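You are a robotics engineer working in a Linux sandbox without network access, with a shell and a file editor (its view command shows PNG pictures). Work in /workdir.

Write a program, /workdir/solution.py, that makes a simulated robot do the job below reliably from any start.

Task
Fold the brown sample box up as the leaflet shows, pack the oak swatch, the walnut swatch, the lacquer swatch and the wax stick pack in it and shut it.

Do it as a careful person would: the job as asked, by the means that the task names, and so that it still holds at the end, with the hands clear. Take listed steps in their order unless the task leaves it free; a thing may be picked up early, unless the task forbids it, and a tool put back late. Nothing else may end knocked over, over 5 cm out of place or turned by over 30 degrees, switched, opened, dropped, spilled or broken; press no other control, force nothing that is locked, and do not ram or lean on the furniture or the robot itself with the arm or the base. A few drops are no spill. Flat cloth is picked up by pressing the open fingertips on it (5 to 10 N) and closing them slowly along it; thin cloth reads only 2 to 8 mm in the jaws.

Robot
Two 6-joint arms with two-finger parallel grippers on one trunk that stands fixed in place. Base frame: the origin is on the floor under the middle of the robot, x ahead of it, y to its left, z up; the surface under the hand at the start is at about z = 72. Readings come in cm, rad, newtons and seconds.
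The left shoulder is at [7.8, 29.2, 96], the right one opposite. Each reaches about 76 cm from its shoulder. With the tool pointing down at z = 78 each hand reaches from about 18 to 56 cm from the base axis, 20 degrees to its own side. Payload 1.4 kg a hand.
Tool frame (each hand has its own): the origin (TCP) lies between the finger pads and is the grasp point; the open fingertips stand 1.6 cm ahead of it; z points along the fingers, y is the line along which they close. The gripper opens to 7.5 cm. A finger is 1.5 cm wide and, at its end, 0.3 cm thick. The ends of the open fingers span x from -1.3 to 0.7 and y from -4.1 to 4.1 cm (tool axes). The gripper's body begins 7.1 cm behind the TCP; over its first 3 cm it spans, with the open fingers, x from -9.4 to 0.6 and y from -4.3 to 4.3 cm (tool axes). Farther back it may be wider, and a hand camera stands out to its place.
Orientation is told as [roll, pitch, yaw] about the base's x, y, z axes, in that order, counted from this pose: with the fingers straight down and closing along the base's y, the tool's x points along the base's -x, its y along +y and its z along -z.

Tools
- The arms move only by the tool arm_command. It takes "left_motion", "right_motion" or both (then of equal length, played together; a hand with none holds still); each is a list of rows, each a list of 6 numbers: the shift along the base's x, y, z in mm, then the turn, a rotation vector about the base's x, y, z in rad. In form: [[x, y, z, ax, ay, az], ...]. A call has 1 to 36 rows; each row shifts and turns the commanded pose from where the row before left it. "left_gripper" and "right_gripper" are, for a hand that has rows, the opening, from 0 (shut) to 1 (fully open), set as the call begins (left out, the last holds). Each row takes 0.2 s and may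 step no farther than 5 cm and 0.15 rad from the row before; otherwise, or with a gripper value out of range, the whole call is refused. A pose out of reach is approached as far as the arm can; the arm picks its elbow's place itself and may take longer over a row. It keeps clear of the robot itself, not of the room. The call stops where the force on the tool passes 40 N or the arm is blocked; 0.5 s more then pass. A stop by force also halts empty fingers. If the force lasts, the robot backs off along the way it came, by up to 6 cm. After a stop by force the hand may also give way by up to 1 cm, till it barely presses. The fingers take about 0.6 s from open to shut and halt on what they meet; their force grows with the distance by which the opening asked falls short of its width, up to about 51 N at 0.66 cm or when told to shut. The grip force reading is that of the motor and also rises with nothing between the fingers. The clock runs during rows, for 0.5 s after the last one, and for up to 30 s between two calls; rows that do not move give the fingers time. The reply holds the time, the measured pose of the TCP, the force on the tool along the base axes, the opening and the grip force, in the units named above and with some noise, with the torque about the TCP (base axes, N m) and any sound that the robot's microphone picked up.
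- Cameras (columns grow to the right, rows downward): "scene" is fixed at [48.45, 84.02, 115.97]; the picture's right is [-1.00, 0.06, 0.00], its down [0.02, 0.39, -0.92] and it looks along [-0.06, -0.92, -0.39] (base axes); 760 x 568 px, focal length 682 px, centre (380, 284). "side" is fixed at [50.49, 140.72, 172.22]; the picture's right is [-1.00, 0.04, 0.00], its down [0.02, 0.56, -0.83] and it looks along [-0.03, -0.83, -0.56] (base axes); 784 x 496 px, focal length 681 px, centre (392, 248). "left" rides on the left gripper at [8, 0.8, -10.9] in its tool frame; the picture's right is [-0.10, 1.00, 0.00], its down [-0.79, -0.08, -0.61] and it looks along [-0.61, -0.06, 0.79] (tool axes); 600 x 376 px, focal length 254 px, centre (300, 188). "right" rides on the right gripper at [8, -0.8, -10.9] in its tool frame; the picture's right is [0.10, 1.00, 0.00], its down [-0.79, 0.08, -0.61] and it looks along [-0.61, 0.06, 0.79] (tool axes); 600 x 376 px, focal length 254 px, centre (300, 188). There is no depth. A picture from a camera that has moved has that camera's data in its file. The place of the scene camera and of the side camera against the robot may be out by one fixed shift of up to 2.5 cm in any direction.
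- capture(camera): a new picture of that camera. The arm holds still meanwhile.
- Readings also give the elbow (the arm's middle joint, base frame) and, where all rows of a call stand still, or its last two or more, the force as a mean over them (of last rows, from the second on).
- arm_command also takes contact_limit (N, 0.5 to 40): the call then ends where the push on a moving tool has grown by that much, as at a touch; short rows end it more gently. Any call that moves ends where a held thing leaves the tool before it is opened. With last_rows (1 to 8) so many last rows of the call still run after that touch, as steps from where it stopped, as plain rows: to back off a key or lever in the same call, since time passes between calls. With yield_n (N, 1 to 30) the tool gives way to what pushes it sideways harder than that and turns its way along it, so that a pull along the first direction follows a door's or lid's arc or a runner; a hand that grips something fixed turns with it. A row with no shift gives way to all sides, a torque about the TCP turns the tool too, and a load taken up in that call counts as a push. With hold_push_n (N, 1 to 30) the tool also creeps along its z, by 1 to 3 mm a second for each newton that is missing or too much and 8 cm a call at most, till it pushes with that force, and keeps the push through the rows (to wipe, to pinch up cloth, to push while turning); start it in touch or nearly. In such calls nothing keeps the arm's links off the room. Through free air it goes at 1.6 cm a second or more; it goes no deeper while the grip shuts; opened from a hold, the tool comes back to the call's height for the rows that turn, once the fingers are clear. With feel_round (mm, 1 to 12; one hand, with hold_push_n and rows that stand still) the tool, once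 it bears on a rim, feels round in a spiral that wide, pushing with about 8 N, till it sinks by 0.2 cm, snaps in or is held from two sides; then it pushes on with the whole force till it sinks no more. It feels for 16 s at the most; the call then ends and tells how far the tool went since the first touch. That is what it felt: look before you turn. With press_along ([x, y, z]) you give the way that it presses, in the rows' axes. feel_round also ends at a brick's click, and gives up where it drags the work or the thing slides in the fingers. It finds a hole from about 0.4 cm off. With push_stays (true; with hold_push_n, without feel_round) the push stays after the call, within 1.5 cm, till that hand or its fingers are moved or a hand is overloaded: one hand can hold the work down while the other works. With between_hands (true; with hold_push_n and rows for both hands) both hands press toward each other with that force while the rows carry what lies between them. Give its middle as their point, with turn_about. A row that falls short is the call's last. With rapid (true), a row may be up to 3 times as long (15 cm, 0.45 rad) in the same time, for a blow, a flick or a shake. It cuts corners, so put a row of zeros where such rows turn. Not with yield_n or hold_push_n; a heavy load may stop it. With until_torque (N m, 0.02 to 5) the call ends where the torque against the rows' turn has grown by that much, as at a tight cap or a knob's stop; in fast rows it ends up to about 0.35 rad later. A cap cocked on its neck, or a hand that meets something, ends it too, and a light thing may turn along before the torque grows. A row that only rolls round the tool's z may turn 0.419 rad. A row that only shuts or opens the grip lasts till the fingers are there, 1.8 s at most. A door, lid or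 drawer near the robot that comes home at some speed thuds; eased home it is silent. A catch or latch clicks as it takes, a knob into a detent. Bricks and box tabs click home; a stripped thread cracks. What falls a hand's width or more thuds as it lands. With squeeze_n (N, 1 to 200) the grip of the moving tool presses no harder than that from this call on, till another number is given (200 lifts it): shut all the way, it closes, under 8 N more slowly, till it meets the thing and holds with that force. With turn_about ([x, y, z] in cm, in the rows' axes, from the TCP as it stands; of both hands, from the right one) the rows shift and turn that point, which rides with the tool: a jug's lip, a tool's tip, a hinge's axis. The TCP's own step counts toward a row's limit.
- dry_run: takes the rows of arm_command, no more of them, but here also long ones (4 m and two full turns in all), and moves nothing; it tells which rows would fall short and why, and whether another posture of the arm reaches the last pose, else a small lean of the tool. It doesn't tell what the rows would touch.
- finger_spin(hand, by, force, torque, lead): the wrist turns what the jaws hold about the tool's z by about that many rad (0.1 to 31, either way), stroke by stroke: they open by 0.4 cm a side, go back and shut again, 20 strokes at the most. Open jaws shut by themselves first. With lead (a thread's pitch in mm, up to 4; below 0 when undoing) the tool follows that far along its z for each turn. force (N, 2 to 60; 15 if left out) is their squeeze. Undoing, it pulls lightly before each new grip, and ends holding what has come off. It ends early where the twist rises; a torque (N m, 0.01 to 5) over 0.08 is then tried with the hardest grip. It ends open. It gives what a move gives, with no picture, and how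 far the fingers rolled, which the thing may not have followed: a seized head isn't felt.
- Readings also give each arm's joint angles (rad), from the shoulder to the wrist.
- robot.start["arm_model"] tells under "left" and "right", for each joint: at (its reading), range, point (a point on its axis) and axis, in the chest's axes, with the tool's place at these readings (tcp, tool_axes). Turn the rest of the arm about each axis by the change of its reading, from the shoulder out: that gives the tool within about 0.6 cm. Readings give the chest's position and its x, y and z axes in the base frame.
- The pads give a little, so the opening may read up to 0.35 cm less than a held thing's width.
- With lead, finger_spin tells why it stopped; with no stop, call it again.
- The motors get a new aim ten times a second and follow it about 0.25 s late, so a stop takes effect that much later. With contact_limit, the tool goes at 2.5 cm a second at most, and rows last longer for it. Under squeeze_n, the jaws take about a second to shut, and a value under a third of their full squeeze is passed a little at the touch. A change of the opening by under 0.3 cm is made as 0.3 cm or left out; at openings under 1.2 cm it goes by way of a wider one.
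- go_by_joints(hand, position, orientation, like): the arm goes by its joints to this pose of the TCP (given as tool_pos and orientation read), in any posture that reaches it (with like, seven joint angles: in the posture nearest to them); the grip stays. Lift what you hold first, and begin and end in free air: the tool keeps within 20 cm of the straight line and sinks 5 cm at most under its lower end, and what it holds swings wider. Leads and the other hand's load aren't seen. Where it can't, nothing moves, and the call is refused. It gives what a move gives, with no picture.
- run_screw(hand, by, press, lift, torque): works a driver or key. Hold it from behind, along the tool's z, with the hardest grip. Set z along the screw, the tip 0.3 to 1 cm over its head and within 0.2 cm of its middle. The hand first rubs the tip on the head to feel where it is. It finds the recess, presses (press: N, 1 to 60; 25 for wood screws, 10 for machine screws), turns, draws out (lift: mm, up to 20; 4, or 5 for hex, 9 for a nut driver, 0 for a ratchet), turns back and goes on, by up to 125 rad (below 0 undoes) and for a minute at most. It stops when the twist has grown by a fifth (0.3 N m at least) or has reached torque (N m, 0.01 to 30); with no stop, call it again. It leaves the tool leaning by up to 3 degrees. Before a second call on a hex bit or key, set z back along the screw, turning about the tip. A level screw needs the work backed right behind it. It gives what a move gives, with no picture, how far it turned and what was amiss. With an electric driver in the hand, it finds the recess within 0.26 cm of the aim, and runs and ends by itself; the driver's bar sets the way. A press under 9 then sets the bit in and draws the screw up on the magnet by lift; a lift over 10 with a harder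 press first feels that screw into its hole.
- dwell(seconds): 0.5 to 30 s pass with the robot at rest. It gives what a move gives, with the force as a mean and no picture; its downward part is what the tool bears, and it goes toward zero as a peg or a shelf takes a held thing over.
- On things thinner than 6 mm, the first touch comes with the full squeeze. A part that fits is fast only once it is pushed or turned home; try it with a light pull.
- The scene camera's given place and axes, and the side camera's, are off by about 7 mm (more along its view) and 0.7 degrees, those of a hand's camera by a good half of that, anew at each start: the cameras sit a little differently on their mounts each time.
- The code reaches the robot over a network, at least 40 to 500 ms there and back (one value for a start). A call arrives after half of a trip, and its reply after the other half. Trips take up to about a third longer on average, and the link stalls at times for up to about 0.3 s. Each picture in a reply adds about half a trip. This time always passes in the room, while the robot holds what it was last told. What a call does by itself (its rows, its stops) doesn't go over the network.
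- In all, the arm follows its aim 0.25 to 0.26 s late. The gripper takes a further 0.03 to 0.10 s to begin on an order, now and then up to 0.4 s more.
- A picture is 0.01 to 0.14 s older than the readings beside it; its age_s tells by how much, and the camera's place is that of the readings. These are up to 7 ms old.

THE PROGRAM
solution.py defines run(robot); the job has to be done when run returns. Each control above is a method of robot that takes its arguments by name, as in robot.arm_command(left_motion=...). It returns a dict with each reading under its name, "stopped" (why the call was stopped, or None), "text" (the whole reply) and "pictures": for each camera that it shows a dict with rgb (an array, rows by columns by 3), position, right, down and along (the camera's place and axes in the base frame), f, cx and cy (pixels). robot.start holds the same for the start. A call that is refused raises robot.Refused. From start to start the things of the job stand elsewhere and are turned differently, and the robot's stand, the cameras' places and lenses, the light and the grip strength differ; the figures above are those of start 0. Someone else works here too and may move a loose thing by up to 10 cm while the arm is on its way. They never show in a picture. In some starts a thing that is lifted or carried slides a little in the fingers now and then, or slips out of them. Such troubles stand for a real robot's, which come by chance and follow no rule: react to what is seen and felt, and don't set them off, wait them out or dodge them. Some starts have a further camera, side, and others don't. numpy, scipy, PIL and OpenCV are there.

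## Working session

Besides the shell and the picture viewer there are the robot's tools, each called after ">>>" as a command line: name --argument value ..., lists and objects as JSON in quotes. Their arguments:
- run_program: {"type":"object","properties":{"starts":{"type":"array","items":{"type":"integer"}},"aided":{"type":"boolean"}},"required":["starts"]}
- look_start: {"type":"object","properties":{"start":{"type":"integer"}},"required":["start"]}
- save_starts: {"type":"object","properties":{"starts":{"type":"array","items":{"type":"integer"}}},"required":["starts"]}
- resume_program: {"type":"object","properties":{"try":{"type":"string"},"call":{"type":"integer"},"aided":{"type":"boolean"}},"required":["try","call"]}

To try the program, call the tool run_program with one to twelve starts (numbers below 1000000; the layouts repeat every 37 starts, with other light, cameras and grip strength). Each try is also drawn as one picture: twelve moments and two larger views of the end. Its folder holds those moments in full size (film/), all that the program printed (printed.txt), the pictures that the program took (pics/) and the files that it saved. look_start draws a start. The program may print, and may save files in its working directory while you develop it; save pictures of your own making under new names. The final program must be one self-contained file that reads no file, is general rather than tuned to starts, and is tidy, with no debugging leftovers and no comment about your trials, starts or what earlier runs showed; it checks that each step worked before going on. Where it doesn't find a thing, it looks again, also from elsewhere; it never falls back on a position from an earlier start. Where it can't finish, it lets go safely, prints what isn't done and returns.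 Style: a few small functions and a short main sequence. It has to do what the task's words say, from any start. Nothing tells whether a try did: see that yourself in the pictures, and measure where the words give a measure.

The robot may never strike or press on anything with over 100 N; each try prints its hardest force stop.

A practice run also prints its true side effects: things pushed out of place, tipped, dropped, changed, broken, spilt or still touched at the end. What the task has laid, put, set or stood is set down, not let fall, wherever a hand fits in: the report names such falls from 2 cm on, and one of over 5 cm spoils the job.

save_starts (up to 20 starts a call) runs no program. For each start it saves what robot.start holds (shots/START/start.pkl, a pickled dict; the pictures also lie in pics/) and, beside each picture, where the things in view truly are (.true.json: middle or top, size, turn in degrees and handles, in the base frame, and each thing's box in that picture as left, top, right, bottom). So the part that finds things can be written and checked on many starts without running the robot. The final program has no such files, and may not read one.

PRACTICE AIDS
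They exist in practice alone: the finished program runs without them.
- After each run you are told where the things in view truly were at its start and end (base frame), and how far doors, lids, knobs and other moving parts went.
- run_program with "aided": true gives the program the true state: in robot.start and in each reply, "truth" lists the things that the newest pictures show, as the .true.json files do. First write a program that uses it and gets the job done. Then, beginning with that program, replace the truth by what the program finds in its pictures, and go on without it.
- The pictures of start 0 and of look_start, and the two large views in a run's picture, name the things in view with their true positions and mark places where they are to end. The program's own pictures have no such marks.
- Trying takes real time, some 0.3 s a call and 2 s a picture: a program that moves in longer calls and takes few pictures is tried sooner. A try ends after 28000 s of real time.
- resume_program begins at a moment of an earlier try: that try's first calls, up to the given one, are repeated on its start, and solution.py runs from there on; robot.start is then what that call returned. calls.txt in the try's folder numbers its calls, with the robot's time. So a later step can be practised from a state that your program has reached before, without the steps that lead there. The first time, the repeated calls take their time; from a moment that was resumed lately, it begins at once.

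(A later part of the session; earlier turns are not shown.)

```bash
cd /workdir; cat src/c_view.py src/c_wfind.py
```

```text
# ---- Pictures ----

class View:
    """One picture with its camera; eye and axes are in whatever frame the caller sets."""

    def __init__(self, picture, hand=None):
        self.rgb, self.hand = np.asarray(picture["rgb"]), hand
        self.eye = vec(*picture["position"])
        u, _, v = np.linalg.svd(np.array([picture["right"], picture["down"], picture["along"]]).T)
        self.axes = u @ v
        self.f, self.centre = picture["f"], vec(picture["cx"], picture["cy"])
        colour = self.rgb.astype(np.float32)
        self.brown = cv2.GaussianBlur(colour[..., 0] - colour[..., 2], (0, 0), 0.6)
        red = cv2.GaussianBlur(np.log(colour[..., 0] + 15), (0, 0), 0.6)
        self.flutes = cv2.GaussianBlur(cv2.morphologyEx(red, cv2.MORPH_BLACKHAT, np.ones((7, 7))), (0, 0), 1.0)
        self.level = max(float(np.percentile(self.brown, 97)), 25.0)
        bright = colour.max(2)
        dark = (bright < 0.42 * np.percentile(bright, 90)) & (self.brown < 0.22 * self.level)
        thick = cv2.morphologyEx(dark.astype(np.uint8), cv2.MORPH_OPEN, np.ones((9, 9)))
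        self.masked = cv2.dilate(thick, np.ones((9, 9)))

    @cached_property
    def tints(self):
        """Each pixel's warmth, greenness and brightness (as logarithms) against the table, the coolest large surface."""
        red, green, blue = np.log(cv2.GaussianBlur(self.rgb.astype(np.float32), (0, 0), 0.8) + 8).transpose(2, 0, 1)
        tints = np.array([red - blue, green - (red + blue) / 2, (red + green + blue) / 3])
        lit = tints[2] > np.percentile(tints[2], 90) - 0.8
        counts = gaussian_filter1d(np.histogram(tints[0][lit], 200, (-1, 1))[0].astype(float), 1.5)
        first = np.argmax(counts > 0.2 * counts.max())
        table = lit & (np.abs(tints[0] + 1 - (first + np.argmax(counts[first:first + 8]) + 0.5) / 100) < 0.03)
        return tints - np.median(tints[:, table], 1)[:, None, None]

    @cached_property
    def shares(self):
        """How well each pixel fits the colour of the table, of the card and of each item."""
        warmth, green, shade = self.tints
        lit = ramp(shade, -1.25, -0.95)
        return {"table": ramp(np.abs(warmth), 0.08, 0.045) * lit, "card": ramp(warmth, 0.28, 0.42) * lit,
                "oak swatch": ramp(warmth, 0.15, 0.35) * ramp(shade, -0.55, -0.3),
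                "walnut swatch": ramp(warmth, 0.08, 0.2) * ramp(shade, -0.3, -0.55) * ramp(shade, -1.7, -1.35),
                "lacquer swatch": ramp(warmth, -0.1, -0.25),
                "wax stick pack": np.maximum(ramp(warmth, 0.02, 0.06) * ramp(warmth, 0.3, 0.2), ramp(green, 0.04, 0.1)) * ramp(shade, -0.9, -0.6)}

    def flat(self, image, points):
        """The image's values at these points; 0 where they are out of view."""
        return sample(image, self.pixels(points), 1) * ((points - self.eye) @ self.axes[:, 2] > 2)

    def pixels(self, points):
        local = (points - self.eye) @ self.axes
        return local[..., :2] / np.maximum(local[..., 2:], 0.5) * self.f + self.centre

    def rays(self, pixels):
        flat = (np.asarray(pixels, float) - self.centre) / self.f
        return np.concatenate([flat, np.ones_like(flat[..., :1])], -1) @ self.axes.T

    def on_plane(self, pixels, z):
        rays = self.rays(pixels)
        return self.eye + rays * ((z - self.eye[2]) / rays[..., 2])[..., None]

    def shift(self, step, about):
        turn = rot(step[3:])
        self.eye, self.axes = about + turn @ (self.eye - about) + step[:3], turn @ self.axes

    def enter(self, origin, turn):
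        """Change to the frame that has this origin and these axes in the present one."""
        self.eye, self.axes = (self.eye - origin) @ turn, turn.T @ self.axes
        return self


def sample(image, pixels, order=1, outside=0.0):
    return map_coordinates(image, [pixels[..., 1] - 0.5, pixels[..., 0] - 0.5], order=order, cval=outside)


def edge_profiles(view, angles, radius):
    """How strongly brown ends at each offset across each edge that the model predicts."""
    panel, points, along, across, fluted = visible_edges(angles, view.eye)
    at = view.pixels(points)
    tangent = unit(view.pixels(points + 0.05 * along) - at)
    normal = np.c_[tangent[:, 1], -tangent[:, 0]]
    normal *= np.sign(((view.pixels(points + 0.05 * across) - at) * normal).sum(1))[:, None]
    keep = (sample(view.masked, at, 0, 1) == 0) & ((points - view.eye) @ view.axes[:, 2] > 2)
    panel, points, at, normal, tangent, fluted = (each[keep] for each in (panel, points, at, normal, tangent, fluted))
    offsets = np.arange(-radius - 1, radius + 1.01, 0.5)
    line = at[:, None] + offsets[None, :, None] * normal[:, None]
    values = sum(sample(view.brown, line + k * tangent[:, None]) for k in (-1.5, 0, 1.5)) / 3
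    drop = (values[:, :-4] - values[:, 4:]) / view.level
    drop[fluted] = 0.8 * np.max([sample(view.flutes, line[fluted, 2:-2] + k * tangent[fluted, None]) for k in (-4, -2, 0, 2, 4)], 0) - 0.08
    drop *= sample(view.masked, line[:, 2:-2], 0, 1) == 0
    return panel, points, at, normal, offsets[2:-2], np.clip(drop, 0, None)


def match_edges(view, angles, radius):
    panel, points, at, normal, offsets, drop = edge_profiles(view, angles, radius)
    score = np.minimum(drop, 0.3 + 0.3 * drop) * (1 - 0.5 * (offsets / (radius + 0.5)) ** 2)
    best = score.argmax(1)
    near = np.abs(offsets[None] - offsets[best][:, None]) <= 1.0
    weights = near * drop ** 2 + 1e-9 * near
    return panel, points, at, normal, (weights * offsets).sum(1) / weights.sum(1), drop[np.arange(len(best)), best] > 0.1


def fit_view(view, angles, about, spread, free, radii, unsure=()):
    """Move the view (about a point) and the free hinges until the model's edges lie on the picture's.

    spread: how far the view may be off (three in cm, three in degrees); free: the same for hinges.
    The panels that hang on the unsure hinges are left out.
    """
    prior = 1 / np.r_[spread[:3], np.radians(spread[3:]), np.radians(list(free.values()))] ** 2
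    total = np.zeros(len(prior))
    for radius in radii:
        panel, points, at, normal, offset, found = match_edges(view, angles, radius)
        for name in unsure:
            found &= ~CARRIED[name][panel]
        if found.sum() < 8:
            break
        frames = panel_frames(angles)
        motions = [np.broadcast_to(-axis, points.shape) for axis in np.eye(3)]
        motions += [-np.cross(axis, points - about - total[:3]) for axis in np.eye(3)]
        for name in free:
            turn, shift = frames[name]
            _, point, out, _ = PANELS[name]
            motions.append(np.cross(turn @ vec(out[1], -out[0], 0), points - turn @ point - shift) * CARRIED[name][panel, None])
        jacobian = np.stack([((view.pixels(points + 1e-4 * m) - at) * normal).sum(1) * 1e4 for m in motions], 1)
        step, noise = np.zeros(len(prior)), max(radius / 4, 0.8)
        for scale in (3, 2, 1.5, 1, 1, 1):
            weight = found / (1 + ((offset - jacobian @ step) / (scale * noise)) ** 2) / (2 * noise) ** 2
            step = np.linalg.solve(jacobian.T @ (jacobian * weight[:, None]) + np.diag(prior),
                                   jacobian.T @ (weight * offset) - prior * total)
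        view.shift(step[:6], about + total[:3])
        for name, change in zip(free, step[6:]):
            angles[name] += np.degrees(change)
        total += step
    panel, _, _, _, offset, found = match_edges(view, angles, 4)
    good = found & (np.abs(offset) < 1.6)
    return {name: (int(good[panel == i].sum()), int((panel == i).sum())) for i, name in enumerate(NAMES)}


def scan_hinge(views, angles, name, spread):
    """Set a hinge to the angle, near the expected one, that the pictures bear out best."""
    def support(angle):
        total = -((angle - angles[name]) / spread) ** 2
        for view in views:
            panel, _, _, _, _, drop = edge_profiles(view, {**angles, name: angle}, 3 if len(views) == 1 else 1.5)
            total += (np.minimum(drop[CARRIED[name][panel]].max(1, initial=0), 0.3) / 0.3 - 0.4).sum()
        return total

    angles[name] = max(np.linspace(max(angles[name] - 2 * spread, -5), angles[name] + 2 * spread, 25 + int(spread / 2)), key=support)


def finger_tips(pictures):
    """Pixels of the two open fingertips, from pictures with different backgrounds."""
    bright = np.max([np.asarray(p["rgb"]).max(2) for p in pictures], 0).astype(np.float32)
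    tips = []
    for column, lean in ((230, -1), (370, 1)):
        patch = cv2.resize(bright[130:220, column - 45:column + 45], None, fx=4, fy=4, interpolation=cv2.INTER_LINEAR)
        seed = (330, 180 + lean * 60)
        finger = np.median(patch[seed[0] - 10:seed[0] + 10, seed[1] - 10:seed[1] + 10])
        dark = (patch < 0.55 * finger + 0.45 * np.percentile(patch[:200], 50)).astype(np.uint8)
        _, labels = cv2.connectedComponents(cv2.morphologyEx(dark, cv2.MORPH_OPEN, cv2.getStructuringElement(cv2.MORPH_ELLIPSE, (15, 15))))
        rows, columns = np.nonzero(labels == labels[seed])
        top = rows.min()
        tips.append((column - 45 + (columns[rows < top + 10].mean() + 0.5) / 4, 130 + top / 4))
    return np.array(tips)


def camera_mount(pictures, tool):
    """The hand camera's place and axes in the tool frame, set so that it sees the fingertips where they are."""
    view = View(pictures[0])
    view.eye, view.axes = (view.eye - tool[0]) @ tool[1], tool[1].T @ view.axes
    rays = unit(view.rays(finger_tips(pictures)))
    across = [np.eye(3) - np.outer(ray, ray) for ray in rays]
    tips = [vec(0.5, -3.97, TIP), vec(0.5, 3.97, TIP)]
    eye = np.linalg.solve(sum(across), sum(a @ tip for a, tip in zip(across, tips)))
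    return (eye if np.linalg.norm(eye - view.eye) < 1.8 else view.eye), view.axes


# ---- Finding things on the table; the views' frame has its z = 0 on the table ----

ITEMS = {"oak swatch": (4.5, 5.5, 1.9), "walnut swatch": (4.5, 5.5, 1.9), "lacquer swatch": (4.5, 5.5, 1.9),
         "wax stick pack": (4.0, 5.6, 1.8)}
CORNERS = np.array(list(product((-0.5, 0.5), (-0.5, 0.5), (0, 1))))


def plane(middle, reach, step, z=0.0):
    """A square grid of points round a place."""
    ticks = np.arange(-int(reach / step), int(reach / step) + 1) * step
    return np.stack(np.meshgrid(ticks + middle[0], ticks + middle[1], [z], indexing="ij"), -1)[:, :, 0]


def disc(radius):
    return (np.linalg.norm(plane((0, 0), radius, 1), axis=2) <= radius).astype(np.uint8)


def card_stencil(points, eye):
    """What the card covers of the table, on a 1 cm grid, as seen from the eye."""
    shadow = eye + (points - eye) * (eye[2] / np.maximum(eye[2] - points[:, 2], 5))[:, None]
    cells = np.clip(np.round(shadow[:, :2]).astype(int) + 40, 0, 80)
    stencil = np.zeros((81, 81), np.uint8)
    stencil[cells[:, 0], cells[:, 1]] = 1
    return cv2.morphologyEx(stencil, cv2.MORPH_CLOSE, np.ones((2, 2)), anchor=(0, 0))


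def search_box(views, angles, reach, yaws):
    """The places and headings, the best first, at which the card covers what is brown and leaves the table free."""
    grid, points, found = plane((0, 0), reach + 40, 1), card_points(angles), []
    evidence = [view.flat(view.shares["card"] - view.shares["table"], grid).astype(np.float32) for view in views]
    for yaw in yaws:
        score = 0
        for view, seen in zip(views, evidence):
            stencil = card_stencil(points @ turn_z(yaw).T, view.eye)
            score = score + cv2.matchTemplate(seen, (2.0 * stencil - cv2.dilate(stencil, disc(3))).astype(np.float32), cv2.TM_CCORR)
        found.append((score.max(), vec(*np.unravel_index(score.argmax(), score.shape), reach) - reach, yaw))
    return [way[1:] for way in sorted(found, key=lambda way: -way[0])]


def fitted_share(counts):
    good, total = np.sum(list(counts.values()), 0)
    return good / (total + 10)


def register(view, angles, reach, swing, unsure=()):
    """Search round the view's frame for the box, and move the view into the box's true frame."""
    spot, yaw = search_box([view], angles, reach, np.arange(-swing, swing + 1, 4))[0]
    view.enter(spot, turn_z(yaw))
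    return fit_view(view, angles, np.zeros(3), vec(2, 2, 1.5, 3, 3, 4), {}, (16, 10, 6, 4, 3), unsure)


def item_signs(view, name, grid):
    """How clearly, at each point of a 0.5 cm grid, a patch of the item's colour stands free on the table."""
    def mean(image, kernel):
        return cv2.filter2D(view.flat(image, grid).astype(np.float32), -1, kernel / kernel.sum())

    signs = mean(view.shares[name], disc(4)) * mean(view.shares["table"], disc(11) - np.pad(disc(8), 3))
    return signs * (0.3 + 0.7 * ramp(mean(ramp(view.tints[1], 0.05, 0.12), disc(7)), 0, 0.04)) if "wax" in name else signs


def item_outline(view, name, spot, yaw):
    return cv2.convexHull(view.pixels(CORNERS * ITEMS[name] @ turn_z(yaw).T + spot).astype(np.float32))[:, 0]


def fit_item(view, name, spot, hidden, rise=0.6):
    """The item's foot and heading that best fill its patch in the picture, and how well they do."""
    box = view.pixels(CORNERS * vec(11, 11, 2) + spot)
    (left, top), (right, bottom) = np.clip([box.min(0), box.max(0) + 2], 0, view.rgb.shape[1::-1]).astype(int)
    if min(right - left, bottom - top) < 8:
        return spot, 0, 0
    window = np.s_[top:bottom, left:right]
    warmth, green, shade = (tint[window] for tint in view.tints)
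    table = np.abs(warmth) < 0.05
    warmth, glare = warmth - np.median(np.r_[0, warmth[table]]), ramp(shade - np.median(np.r_[0, shade[table]]), 0.04, 0.16)
    if "wax" in name:
        own = np.maximum(ramp(warmth, 0.01, 0.07) * ramp(warmth, 0.4, 0.3), ramp(green, 0.04, 0.1))
    elif "lacquer" in name:
        own = np.maximum(ramp(warmth, -0.05, -0.33), 0.65 * glare * ramp(warmth, 0.04, 0.01))
    else:
        own = np.maximum(ramp(warmth, 0.05, 0.33), ramp(shade, -0.5, -0.9) * ("walnut" in name))
    scale = view.f / np.linalg.norm(spot - view.eye)
    own = cv2.morphologyEx((own * ~hidden[window]).astype(np.float32), cv2.MORPH_CLOSE, disc(int(0.5 * scale)))
    gain = (2 * own - 1) * ~hidden[window]
    rows, columns = np.mgrid[window] + 0.5

    def cover(pose):
        outline = item_outline(view, name, pose[:3], 20 * pose[3])
        along = unit(np.roll(outline, -1, 0) - outline)
        depth = np.min([(rows - y) * dx - (columns - x) * dy for (x, y), (dx, dy) in zip(outline, along)], 0)
        return ramp(depth, -1, 1)

    def cost(pose):
        return -(cover(pose) * gain).sum() / scale ** 2 + 0.5 * (pose[2] / rise) ** 2

    starts = sorted((vec(*spot, yaw / 20) for yaw in range(0, 180, 15)), key=cost)
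    other = min((start for start in starts if abs(wrap(20 * (start[3] - starts[0][3]), 180)) > 50), key=cost)
    best = min((minimize(cost, start, method="Nelder-Mead", options=dict(initial_simplex=start + np.r_[np.zeros((1, 4)), 0.5 * np.eye(4)], xatol=0.02, fatol=0.02))
                for start in (starts[0], other)), key=lambda result: result.fun)
    return best.x[:3], 20 * best.x[3], (cover(best.x) * gain).sum() / cv2.contourArea(item_outline(view, name, best.x[:3], 20 * best.x[3]))


def robot_parts(view):
    """The pixels of the black parts that reach into the picture from below."""
    _, labels = cv2.connectedComponents((view.tints[2] < -1.05).astype(np.uint8))
    return cv2.dilate(np.isin(labels, labels[-1][labels[-1] > 0]).astype(np.uint8), disc(3))


def hidden_parts(view, angles):
    """The pixels in which the card or the robot's black parts stand."""
    card = np.zeros(view.rgb.shape[:2], np.uint8)
    for name, (turn, shift) in panel_frames(angles).items():
        outline = np.c_[PANELS[name][3], np.full(len(PANELS[name][3]), CARD)] @ turn.T + shift
        if ((outline - view.eye) @ view.axes[:, 2]).min() > 1:
            cv2.fillPoly(card, [view.pixels(outline).astype(np.int32)], 1)
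    return cv2.dilate(card, disc(3)) | robot_parts(view) > 0


def find_item(views, angles, name, middle, reach, rise=0.15):
    """The item's foot and heading, from the view that shows it best; None if none does."""
    grid = plane(middle, reach, 0.5, 1.5)
    signs = np.array([item_signs(view, name, grid) for view in views])
    total = sum(cv2.dilate(sign, disc(2)) + 0.3 * sign for sign in signs) - 0.004 * np.linalg.norm(grid - middle, axis=2)
    best, found = np.unravel_index(total.argmax(), total.shape), []
    for view, sign in zip(views, signs):
        sign = sign * (np.linalg.norm(grid - grid[best], axis=2) < 2)
        if sign.max() > 0.3:
            spot, yaw, fill = fit_item(view, name, grid[np.unravel_index(sign.argmax(), sign.shape)] * vec(1, 1, 0), hidden_parts(view, angles), rise)
            if fill > 0.25:
                found.append((sign.max() * fill * (view.f / np.linalg.norm(spot - view.eye)) ** 0.3, spot, yaw))
    return max(found, key=lambda way: way[0])[1:] if found else None


def find_box(views, angles, reach, yaws, unsure=()):
    """The box's place and heading in the views' frame, and those views that show it, moved into the box's frame."""
    ways, found = search_box(views, angles, reach, yaws), []
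    for spot, yaw in [ways[0]] + [way for way in ways if abs(wrap(way[1] - ways[0][1])) > 90][:1]:
        moved = [copy(view).enter(spot, turn_z(yaw)) for view in views]
        shares = np.array([fitted_share(register(view, angles, 5, 8, unsure)) for view in moved])
        found.append((shares.sum(), [(old, new) for old, new, share in zip(views, moved, shares) if share > max(0.4, shares.max() - 0.35)], yaw))
    _, pairs, yaw = max(found, key=lambda way: way[0])
    if not pairs:
        raise Failed("the box was not found")
    yaw += np.median([wrap(bearing(old.axes @ new.axes[0]) - yaw) for old, new in pairs])
    return np.median([old.eye - turn_z(yaw) @ new.eye for old, new in pairs], 0) * vec(1, 1, 0), yaw, [new for _, new in pairs]


class Table:
    """A map, in the base frame, of where the table top is free and where something stands on it."""
    GRID = plane((45, 0), 75, 1)

    def __init__(self):
        self.free = self.clear = self.room = self.heights = self.fixed = np.zeros(self.GRID.shape[:2])

    def measure(self, views, origin, turn, covered):
        """Make the map from views in the box's frame; the table counts as free under the covered points."""
        grid = (self.GRID - origin * vec(1, 1, 0)) @ turn
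        votes = 0
        for view in views:
            shown = view.flat(1.0 - robot_parts(view), grid) > 0.9
            votes = votes + shown * (ramp(view.flat(view.shares["table"], grid), 0.3, 0.7) - 0.4)
        seen = cv2.morphologyEx((votes > 0.05).astype(np.uint8), cv2.MORPH_OPEN, disc(1))
        cells = self.cells(covered @ turn.T + origin)
        seen = cv2.morphologyEx(seen | cv2.dilate(self.marked(cells), disc(1)), cv2.MORPH_CLOSE, disc(2))
        labels = cv2.connectedComponents(seen)[1]
        seen = labels == labels[self.cells(origin)]
        taken = ~seen & (np.cumsum(seen, 0) > 12)
        self.free = distance_transform_edt(seen)
        self.clear = distance_transform_edt(~taken) - distance_transform_edt(taken)
        self.fixed = np.clip(6 * (1.5 - self.clear), 0, 28)

    def lay_out(self, spots):
        """Enter the items that lie at these spots."""
        apart = np.min([np.linalg.norm((self.GRID - spot)[..., :2], axis=2) for spot in [*spots, -999 * X]], 0)
        self.heights, self.room = np.maximum(self.fixed, 2.8 * (apart < 4.2)), np.minimum(self.clear, apart - 5.5)

    @contextmanager
    def ignoring_items(self):
        heights, self.heights = self.heights, self.fixed
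        try:
            yield
        finally:
            self.heights = heights

    def meets(self, points):
        """Which of these points lie in something that stands on the table."""
        heights = self.heights[self.cells(points)]
        return (heights > 0) & (points[..., 2] < TABLE + heights)

    def cells(self, points):
        cells = np.clip(np.round(points[..., :2] - self.GRID[0, 0, :2]).astype(int), 0, len(self.GRID) - 1)
        return cells[..., 0], cells[..., 1]

    def marked(self, cells):
        marks = np.zeros(self.GRID.shape[:2], np.uint8)
        marks[cells] = 1
        return marks


def fit_close(view, angles, tip, slid, unsure):
    """Fit a hand camera's view, and the unsure hinges, to the box. Returns the share of the edges that was found."""
    spread = vec(0.5 + slid, 0.5 + slid, 0.5, 2, 2, 3 + 2 * slid)
    vague = [name for name in unsure if unsure[name] > 5]
    fit_view(view, angles, tip, spread, {}, (24, 16, 10, 6), vague)
    for name in vague:
        scan_hinge([view], angles, name, unsure[name])
    return fitted_share(fit_view(view, angles, tip, spread / 2, dict.fromkeys(unsure, 6), (8, 6, 4, 3)))
```

```bash
cd /workdir; cat src/d_kin.py dev/hooks.py; for f in cp mk2 go brief part calls pinches; do echo "## $f"; cat dev/$f; done
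```

```text
# ---- The arms' shape and kinematics; tips and axes may be single poses or arrays of them ----

JOINTS = [0, 1, 3, 4, 5, 6]
STIFFNESS = vec(80, 80, 80, 10, 10, 10)
FINGER = np.array([(0, 0.6, 0.25), (1.6, 1.3, 0.5), (3, 2.5, 0.8), (4.7, 4, 1.5), (6.5, 7.3, 2.4), (8, 9.4, 2.55),
                   (10.5, 9.4, 2.55)])


@lru_cache(200)
def hand_points(width):
    """Points on the outside of the hand, in the tool's axes from the middle between the fingertips."""
    points = [(x, side * (width / 2 + thickness), -behind) for behind, flare, thickness in FINGER
              for x in np.linspace(-flare, 0.6, 2 + int(behind / 2)) for side in (1, -1)]
    points += [(x, y, z) for x in (-9.4, -4.4, 0.6) for y in (-4.3, 0, 4.3) for z in (-8.7, -11.7)]
    points += [2.8 * heading(turn) + vec(-4.45, 0, z) for turn in range(0, 360, 60) for z in (-14, -18, -22)]
    points += [(x, y, z) for x in (4, 7.8, 10.3) for y in (-1.8, 1.8) for z in (-12.3, -15)]
    return np.array(points)


def hand_meets(pose, width, points, margin=0.3):
    """Whether the hand, short of its very tips, meets the table or any of the points."""
    own = hand_points(width)
    if (own[own[:, 2] < -2] @ pose[1][2]).min() + pose[0][2] < margin:
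        return True
    x, y, z = ((points - pose[0]) @ pose[1]).T
    y, behind = np.abs(y), -z
    flare, thickness = (np.interp(behind, FINGER[:, 0], FINGER[:, i]) + margin for i in (1, 2))
    finger = (np.abs(behind - 5.5) < 5.5) & (x > -flare) & (x < 0.6 + margin) & (y > width / 2 - margin) & (y < width / 2 + thickness)
    palm = (np.abs(behind - 10.2) < 1.5 + margin) & (np.abs(x + 4.4) < 5 + margin) & (y < 4.3 + margin)
    wrist = (np.abs(behind - 20) < 9) & (np.hypot(x + 4.45, y) < 3 + margin)
    camera = (np.abs(behind - 13.6) < 1.4 + margin) & (np.abs(x - 5) < 5.3 + margin) & (y < 1.8 + margin)
    return (finger | palm | wrist | camera).any()


def gap(balls, others):
    """The least distance between two sets of balls (rows of x, y, z, radius)."""
    return (cdist(balls[:, :3], others[:, :3]) - balls[:, 3:] - others[:, 3]).min()


def trunk_gap(tip, axes, width):
    """How far the hand stays from the place, round the trunk's crossbar, that the arms refuse to enter."""
    x, z = (axes[..., i, :] @ hand_points(width).T + tip[..., i, None] for i in (0, 2))
    return np.maximum(x - 16.3, np.abs(z - 84) - 5.1).min(-1)


class Kinematics:
    least_bend = 0.55

    def __init__(self, start, hand):
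        model, chest = start["arm_model"][hand], vec(*start["chest position"])
        self.zero = np.array(model["at"])[JOINTS]
        self.limits = np.array(model["range"])[JOINTS]
        self.points = np.array(model["point"])[JOINTS] + chest
        self.axes = unit(np.array(model["axis"])[JOINTS])
        self.tool = np.array(model["tool_axes"]).T
        self.tip = vec(*model["tcp"]) + chest + TIP * self.tool[:, 2]
        tip, axes, _, points = self.forward(np.zeros(6))
        wrist = vec(points[5, 0], *points[4, 1:])
        self.wrist = (wrist - tip) @ axes
        self.links = np.diff([*points[:4], wrist], axis=0)[:, ::2]
        self.mirror = vec(1, np.sign(self.axes[0, 2]), 1)

    def forward(self, joints):
        """The fingertip's place, the tool's axes, the Jacobian there, and points on the joints."""
        turn, shift, points, axes = np.eye(3), np.zeros(3), [], []
        for point, axis, change in zip(self.points, self.axes, joints - self.zero):
            points.append(turn @ point + shift)
            axes.append(turn @ axis)
            own = rot(axis * change)
            turn, shift = turn @ own, shift + turn @ (point - own @ point)
        tip, points, axes = turn @ self.tip + shift, np.array(points), np.array(axes)
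        return tip, turn @ self.tool, np.r_[np.cross(axes, tip - points).T, axes.T], points

    def inverse(self, tip, axes):
        shoulder, upper, fore, last = self.links
        wrist = (tip + axes @ self.wrist - self.points[0]) * self.mirror
        swing = np.arctan2(wrist[..., 1], wrist[..., 0])
        cos, sin = np.cos(swing), np.sin(swing)
        (x0, x1, x2), (z0, z1, z2) = ((cos * v[..., 0] + sin * v[..., 1], cos * v[..., 1] - sin * v[..., 0], v[..., 2])
                                      for v in (axes[..., 0] * self.mirror, axes[..., 2] * self.mirror))
        pitch, bend = np.arctan2(-z0, -z2) + np.pi, np.arccos(np.clip(z1, -1, 1))
        ahead, up = np.sin(pitch), np.cos(pitch)
        roll = np.arctan2(x1 * np.sin(bend) - z1 * (x0 * ahead + x2 * up), x0 * up - x2 * ahead)
        out = np.hypot(wrist[..., 0], wrist[..., 1]) - shoulder[0] - last[1] * ahead
        high = wrist[..., 2] - shoulder[1] - last[1] * up
        a, b = upper[1], np.hypot(*fore)
        knee = np.arccos(np.clip((out ** 2 + high ** 2 - a ** 2 - b ** 2) / (2 * a * b), -1, 1))
        lift = np.arctan2(out, high) - np.arctan2(b * np.sin(knee), a + b * np.cos(knee))
        elbow = knee - np.arctan2(*fore)
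        return np.stack([swing, lift, elbow, pitch - lift - elbow, bend, roll], -1)

    def spare(self, tip, axes, width):
        """How far (rad) a pose lies within the joints' ranges; below 0 if it is out of reach."""
        joints, (low, high) = self.inverse(tip, axes), self.limits.T
        return np.min([np.minimum(joints - low, high - joints).min(-1), (joints[..., 2] - self.least_bend) / 4,
                       trunk_gap(tip, axes, width) / 15], 0)

    def shape(self, tip, axes, width):
        """Balls that cover the hand, the wrist and the forearm."""
        _, _, jacobian, points = self.forward(self.inverse(tip, axes))
        hand = hand_points(width) @ axes.T + tip
        links = [*np.linspace(points[2], points[3], 7), points[4], points[4] - 2.5 * jacobian[3:, 4]]
        return np.r_[np.c_[hand, np.zeros(len(hand))], np.c_[links, np.full(len(links), 3.7)]]

    def pushing(self, tip, axes, force, lever=(0, 0, 0)):
        """The pose to command so that the soft joints push with this force (N), or as much of it as they bear."""
        joints = self.inverse(tip, axes)
        at, turned, jacobian, _ = self.forward(joints)
        torque = (jacobian[:3].T @ force + jacobian[3:].T @ np.cross(lever, force)) / 100
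        pushed, bent, _, _ = self.forward(joints + torque / STIFFNESS)
        excess = max(np.linalg.norm(pushed - at) / 11, np.linalg.norm(rotvec(bent @ turned.T)) / 0.34, 1)
        pushed, bent, _, _ = self.forward(joints + torque / STIFFNESS / excess)
        return tip + pushed - at, bent @ turned.T @ axes


import pickle, os, time
LOG = open('log.txt', 'w')
TRUTH = {}
SHORT = {'right side':'sideR','left side':'sideL','right front ear':'fearR','left front ear':'fearL','right back ear':'bearR','left back ear':'bearL',
         'front wall':'front','wall top':'top','inner wall':'inner','back wall':'back','lid':'lid','lid flap':'tuck','right lid wing':'wingR','left lid wing':'wingL'}
def fmt(x):
    if isinstance(x,(np.ndarray,float)): return str(np.round(x,2).tolist()).replace(' ','')
    return x
def note(*a):
    print(*map(fmt,a),file=LOG,flush=True)
class Spy:
    """wraps the robot: counts calls, keeps truth, logs odd text"""
    def __init__(s,robot): s.r=robot; s.start=robot.start; s.Refused=robot.Refused; s.n=0; s.take(robot.start); s.hist=[]
    def take(s,r):
        for l in r['text'].split('\n'):
            if l.strip() and not l.startswith(('t:','left_','right_','chest','taken','left joints','right joints','stopped in','stops so')): note('TXT',s.n,l[:260])
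        for t in r.get('truth',[]):
            n=t['name'].replace('brown sample box ',''); TRUTH[SHORT.get(n,n.replace('brown sample ',''))]=dict(t,call=s.n)
        return r
    def __getattr__(s,name):
        f=getattr(s.r,name)
        def call(**kw):
            if CELLS: CPS[s.n]=snapshot(CELLS[-1],{})
            r=f(**kw); s.n+=1; s.take(r)
            if r.get('stopped'): note('STOP',s.n,r['stopped'])
            s.hist.append((s.n,name,kw,{k:v for k,v in r.items() if k not in('pictures','truth')}))
            return r
        return call
def true_angles(fresh=None):
    a={k:t['now'] for k,t in TRUTH.items() if k in NAMES and (fresh is None or t['call']>=fresh)}
    if 'inner' in a: a['inner']+=TRUTH['top']['now'] if 'top' in TRUTH else 0
    return a
def angs(d): return ' '.join('%s=%.0f'%(k,v) for k,v in d.items() if abs(v)>1.5 and (k[:4]!='bear' or len(d)<3))
def box_error(cell):
    b=TRUTH.get('box')
    if not b: return ''
    t=TRUTH.get('inside')
    c=vec(*b['centre'])
    return 'boxerr %s %.1f%s'%(fmt(((c-cell.origin)@cell.turn)[:2].round(1)),wrap(b['yaw']-np.degrees(np.arctan2(cell.turn[1,0],cell.turn[0,0]))),' tilt %s'%b['tilt'] if b.get('tilt') else '')
LOOKS=[]
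def looked(hand,view,before,slid,unsure,counts):
    c=hand.cell; ta=true_angles()
    note('look',c.robot.n,hand.name[0],float(counts),'off',hand.offset.round(1),np.degrees(rotvec(hand.twist)).round(1),box_error(c),*['%s %.0f/%s'%(k,c.angles[k],'%.0f'%ta[k] if k in ta else '?') for k in unsure])
    LOOKS.append(dict(n=c.robot.n,hand=hand.name,rgb=view.rgb,f=view.f,centre=view.centre,eye=view.eye,axes=view.axes,before=before,tip=hand.pose[0],slid=slid,unsure=unsure,angles=dict(c.angles),truth=ta))
CHEAT=True
def cheat(cell,unsure):
    if CHEAT: cell.angles.update(true_angles(cell.robot.n))
def where(hand,tag='',*names):
    c=hand.cell; ta=true_angles(c.robot.n)
    note(' ',tag,c.robot.n,hand.name[0],'tip',hand.pose[0].round(1),'w',hand.width,'g',round(float(hand.reading('grasp_force'))),'F',hand.force.round().astype(int),angs({k:v for k,v in ta.items() if not names or k in names}),box_error(c))
def truebox(cell):
    b=TRUTH['box']; cell.origin=vec(*b['centre'][:2],72); cell.turn=turn_z(b['yaw'])
CELLS=[]; CPS={}
_init=Cell.__init__
def _cell_init(self,robot): _init(self,robot); CELLS.append(self)
Cell.__init__=_cell_init
def snapshot(cell,extra):
    return pickle.dumps(dict(cell={k:v for k,v in vars(cell).items() if k not in HANDS+('robot','reply','table')},hands={h:{k:(vars(v) if k=='arm' else v) for k,v in vars(getattr(cell,h)).items() if k!='cell'} for h in HANDS},
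               reply={k:v for k,v in cell.reply.items() if k not in('pictures','truth','text','arm_model')},truth=dict(TRUTH),n=cell.robot.n,extra=extra))
def checkpoint(cell,tag,**extra):
    open('cp_%s.pkl'%tag,'wb').write(snapshot(cell,extra)); note('CHECKPOINT',tag,'call',cell.robot.n)
def restore(robot,blob):
    import base64,zlib
    st=pickle.loads(zlib.decompress(base64.b64decode(blob))); cell=Cell.__new__(Cell); cell.margin=.04; cell.stations=[]; cell.clicks=0; cell.table,cell.items,cell.packed,cell.just_surveyed=Table(),{},{},False; vars(cell).update(st['cell']); TRUTH.update(st['truth'])
    cell.robot=robot; cell.reply=st['reply']; robot.n=st['n']
    for h in HANDS:
        hand=Hand.__new__(Hand); vars(hand).update(st['hands'][h]); arm=Kinematics.__new__(Kinematics); vars(arm).update(hand.arm); hand.arm=arm; hand.cell=cell; setattr(cell,h,hand)
    cell.extra=st['extra']; CELLS.append(cell)
    if 'table' in st: cell.table.free,cell.table.clear=(t.astype(float) for t in st['table']); cell.table.fixed=np.clip(6*(1.5-cell.table.clear),0,28); cell.note_item(None,None)
    return cell
def run(robot):
    import traceback
    robot=Spy(robot)
    try: job(robot)
    except Exception: note(traceback.format_exc()[-900:])
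    note('END',angs(true_angles()))
    if CELLS: CPS[robot.n]=snapshot(CELLS[-1],{}); CPS['table']=[t.astype('f2') for t in (CELLS[-1].table.free,CELLS[-1].table.clear)]
    pickle.dump(CPS,open('cps.pkl','wb')); pickle.dump(LOOKS,open('looks.pkl','wb')); pickle.dump(robot.hist,open('hist.pkl','wb'))
def truth_item(cell,name):
    t,b=TRUTH.get(name),TRUTH.get('box')
    return '' if not t or not b else '%s %.0f'%(fmt(((vec(*t['centre'])-b['centre'])@turn_z(b['yaw'])).round(1)),wrap(t['yaw']-b['yaw'],180))
## cp
#!/usr/bin/env python3
# cp run n -> /workdir/cp.pkl (state after call n of that run)
import sys,glob,pickle
d=sorted(glob.glob('/workdir/runs/'+sys.argv[1]+'*'))[-1]; C=pickle.load(open(d+'/cps.pkl','rb')); st=pickle.loads(C[int(sys.argv[2])])
if 'table' in C: st['table']=C['table']
pickle.dump(st,open('/workdir/cp.pkl','wb')); print(d)
## mk2
#!/usr/bin/env python3
# mk2 experiment.py [checkpoint.pkl]
import sys,glob,base64,zlib,py_compile
s=''.join(open(f).read() for f in sorted(glob.glob('/workdir/src/[a-y]_*.py')))+open('/workdir/dev/hooks.py').read()+open(sys.argv[1]).read()
s+='\nBLOB=%r\n'%(base64.b64encode(zlib.compress(open(sys.argv[2],'rb').read())).decode() if len(sys.argv)>2 else None)
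open('/workdir/solution.py','w').write(s); py_compile.compile('/workdir/solution.py',doraise=True)
## go
#!/bin/bash
# go xN.py start [cp.pkl] : dry test and build
cd /workdir; CP=$3 python3 dev/fake.py dev/$1 $2 | cut -c1-200 | tail -${T:-30}; dev/mk2 dev/$1 $3
## brief
#!/bin/bash
# brief RUN_startK : steps and failures only
cd /workdir; grep -e '^---' -e FAILED -e STOP -e '^END' -e FINISHED -e Error -e '^Failed' -e located -e resync -e TXT runs/$1/log.txt | cut -c1-${W:-130}
## part
#!/usr/bin/env python3
# part RUN_startK a b : log lines between calls a and b
import sys,re,os
a,b=int(sys.argv[2]),int(sys.argv[3]); n=0; pend=[]
for l in open('/workdir/runs/'+sys.argv[1]+'/log.txt'):
    m=re.match(r'\s*(?:[a-zA-Z!]+ )+?(\d+) ',l) if not l.startswith(('---','items','  haz','  felt','  miss')) else None
    if 'trim' in l and not os.environ.get('TRIM'): continue
    if m:
        n=int(m[1])
        if a<=n<=b: print(''.join(pend),end=''); print(l.rstrip()[:int(os.environ.get('W',140))])
        pend=[]
    else: pend.append(l.rstrip()[:120]+'\n')
## calls
#!/usr/bin/env python3
# calls RUN_startK a b : raw calls
import sys,pickle,numpy as np
np.set_printoptions(precision=2,suppress=True,linewidth=200)
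for n,name,kw,r in pickle.load(open('/workdir/runs/'+sys.argv[1]+'/hist.pkl','rb')):
    if int(sys.argv[2])<=n<=int(sys.argv[3]):
        o={k:(round(v,2) if isinstance(v,float) else v) for k,v in kw.items() if 'motion' not in k}
        print(n,name,o,'t',r.get('t'))
        for h in('left','right'):
            if h+'_motion' in kw:
                m=np.array(kw[h+'_motion']); print('   ',h[0],len(m),'rows sum',m.sum(0),'max %.0f'%np.linalg.norm(m[:,:3],axis=1).max(),'->',r[h+'_tool_pos'],'F',r[h+'_contact_force'],'w',r[h+'_gripper_width'],'J',np.array(r[h+'_joint angles']))
        if r.get('stopped'): print('    STOP',r['stopped'][:400])
        for l in r['text'].split('\n'):
            if 'out of reach' in l or 'heard' in l: print('    ',l[:300])
## pinches
#!/usr/bin/env python3
import sys,re,glob,pickle,numpy as np
for d in sorted(glob.glob('/workdir/runs/'+sys.argv[1]+'*')):
    L=[l.rstrip() for l in open(d+'/log.txt')]; H={n:r for n,_,_,r in pickle.load(open(d+'/hist.pkl','rb'))}
    for i,l in enumerate(L):
        if l.startswith('--- pinch'):
            seg=[]
            for m in L[i+1:]:
                if m.startswith('---'): break
                seg.append(m)
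            looks=[m for m in seg if m.startswith('look')]; out=[]
            for m in seg:
                w=m.split()
                if w[0] in('shut','rolled'):
                    a=re.search(r'\w+=(\d+)',m); out.append('%s%s x%s w%s F%s %s'%(w[0][0],w[1],w[4],w[6],w[10],a[1] if a else ''))
                if w[0]=='STOP': out.append('STOP '+('blk' if 'blocked' in m else 'F' if 'force' in m else '?'))
            z=re.search(r'off \[.*?,.*?,(.*?)\]',looks[0])[1] if looks else ''
            print(d[-2:].strip('t'),l[10:].replace('right','r').replace('left','l'),looks[0].split()[-1] if looks else '','z',z,*out,'=>',looks[-1].split()[-1] if len(looks)>1 else '')
```

```bash
cd /workdir; grep -n -e '^--- roll [bf]ear' -e FAILED runs/070_start12/log.txt | cut -c1-150 | head -40; echo; grep -n -e '^--- roll [bf]ear' -e FAILED runs/070_start22/log.txt | cut -c1-150 | head -40
```

```text
146:!!! FAILED 189 fold_flap sideR (2, -2, 5, -5) 86 92 the sideR does not stay up
182:--- roll bearR 150.0 right 0.0 90 1 [-5.0,-10.0,0.3] 12 0 0
184:!!! FAILED 245 fold_ear bearR the box is not where it should be
187:--- roll bearR 150.0 right 0.0 90 1 [-5.0,-10.0,0.3] 12 0 0
198:--- roll bearR 150.0 right 0.0 90 1 [-5.0,-10.0,0.3] 12 0 45
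206:--- roll bearR 150.0 right 0.0 90 1 [-5.0,-10.0,0.3] 12 0 45
214:--- roll bearR 150.0 right 0.0 90 1 [-5.0,-10.0,0.3] 12 0 45
224:--- roll bearL 150.0 right 0.0 75 -1 [0.0,-10.0,0.3] 26 0 85
229:--- roll bearL 150.0 right 0.0 75 -1 [0.0,-10.0,0.3] 38 0 85
239:--- roll fearL 143.75 left 0.0 75 -1 [0.0,10.0,0.3] 38 0 -85
247:--- roll fearL 143.75 left 0.0 75 -1 [0.0,10.0,0.3] 30 35 -85
255:--- roll fearL 143.61 left 0.0 75 -1 [5.0,10.0,0.3] 26 0 -85
263:--- roll fearL 143.53 left 0.0 75 -1 [5.0,10.0,0.3] 26 0 -85
279:--- roll fearR 150.0 left 0.0 90 1 [-5.0,10.0,0.3] 12 0 -45
379:!!! FAILED 572 fold_front the inner wall does not go over the ears
416:!!! FAILED 631 fold_front the box is not where it should be
434:!!! FAILED 660 fold_front the box is not where it should be
441:!!! FAILED 679 fold_front the box is not where it should be

172:!!! FAILED 227 fold_flap sideR (2, -2, 5, -5) 86 92 the sideR does not stay up
345:!!! FAILED 438 fold_flap sideR (2, -2, 5, -5) 86 92 the sideR does not stay up
433:!!! FAILED 551 fold_flap sideR (2, -2, 5, -5) 86 92 the box is not where it should be
487:!!! FAILED 629 steer (36, -9) -172 the box is not where it should be
498:!!! FAILED 652 steer (36, -9) -172 the box is not where it should be
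501:--- roll bearR 150.0 right 0.0 90 1 [-5.0,-10.0,0.3] 12 0 45
511:!!! FAILED 682 fold_ear bearR the box is not where it should be
514:--- roll bearL 150.0 right 0.0 75 -1 [-5.0,-10.0,0.3] 26 0 85
519:!!! FAILED 704 fold_ear bearL the box is not where it should be
522:--- roll bearL 150.0 right 0.0 75 -1 [-5.0,-10.0,0.3] 26 0 85
527:!!! FAILED 726 fold_ear bearL the box is not where it should be
530:--- roll bearL 150.0 right 0.0 75 -1 [-5.0,-10.0,0.3] 26 0 45
535:!!! FAILED 748 fold_ear bearL the box is not where it should be
538:--- roll bearL 150.0 right 0.0 75 -1 [-5.0,-10.0,0.3] 26 0 45
543:!!! FAILED 770 fold_ear bearL the box is not where it should be
```

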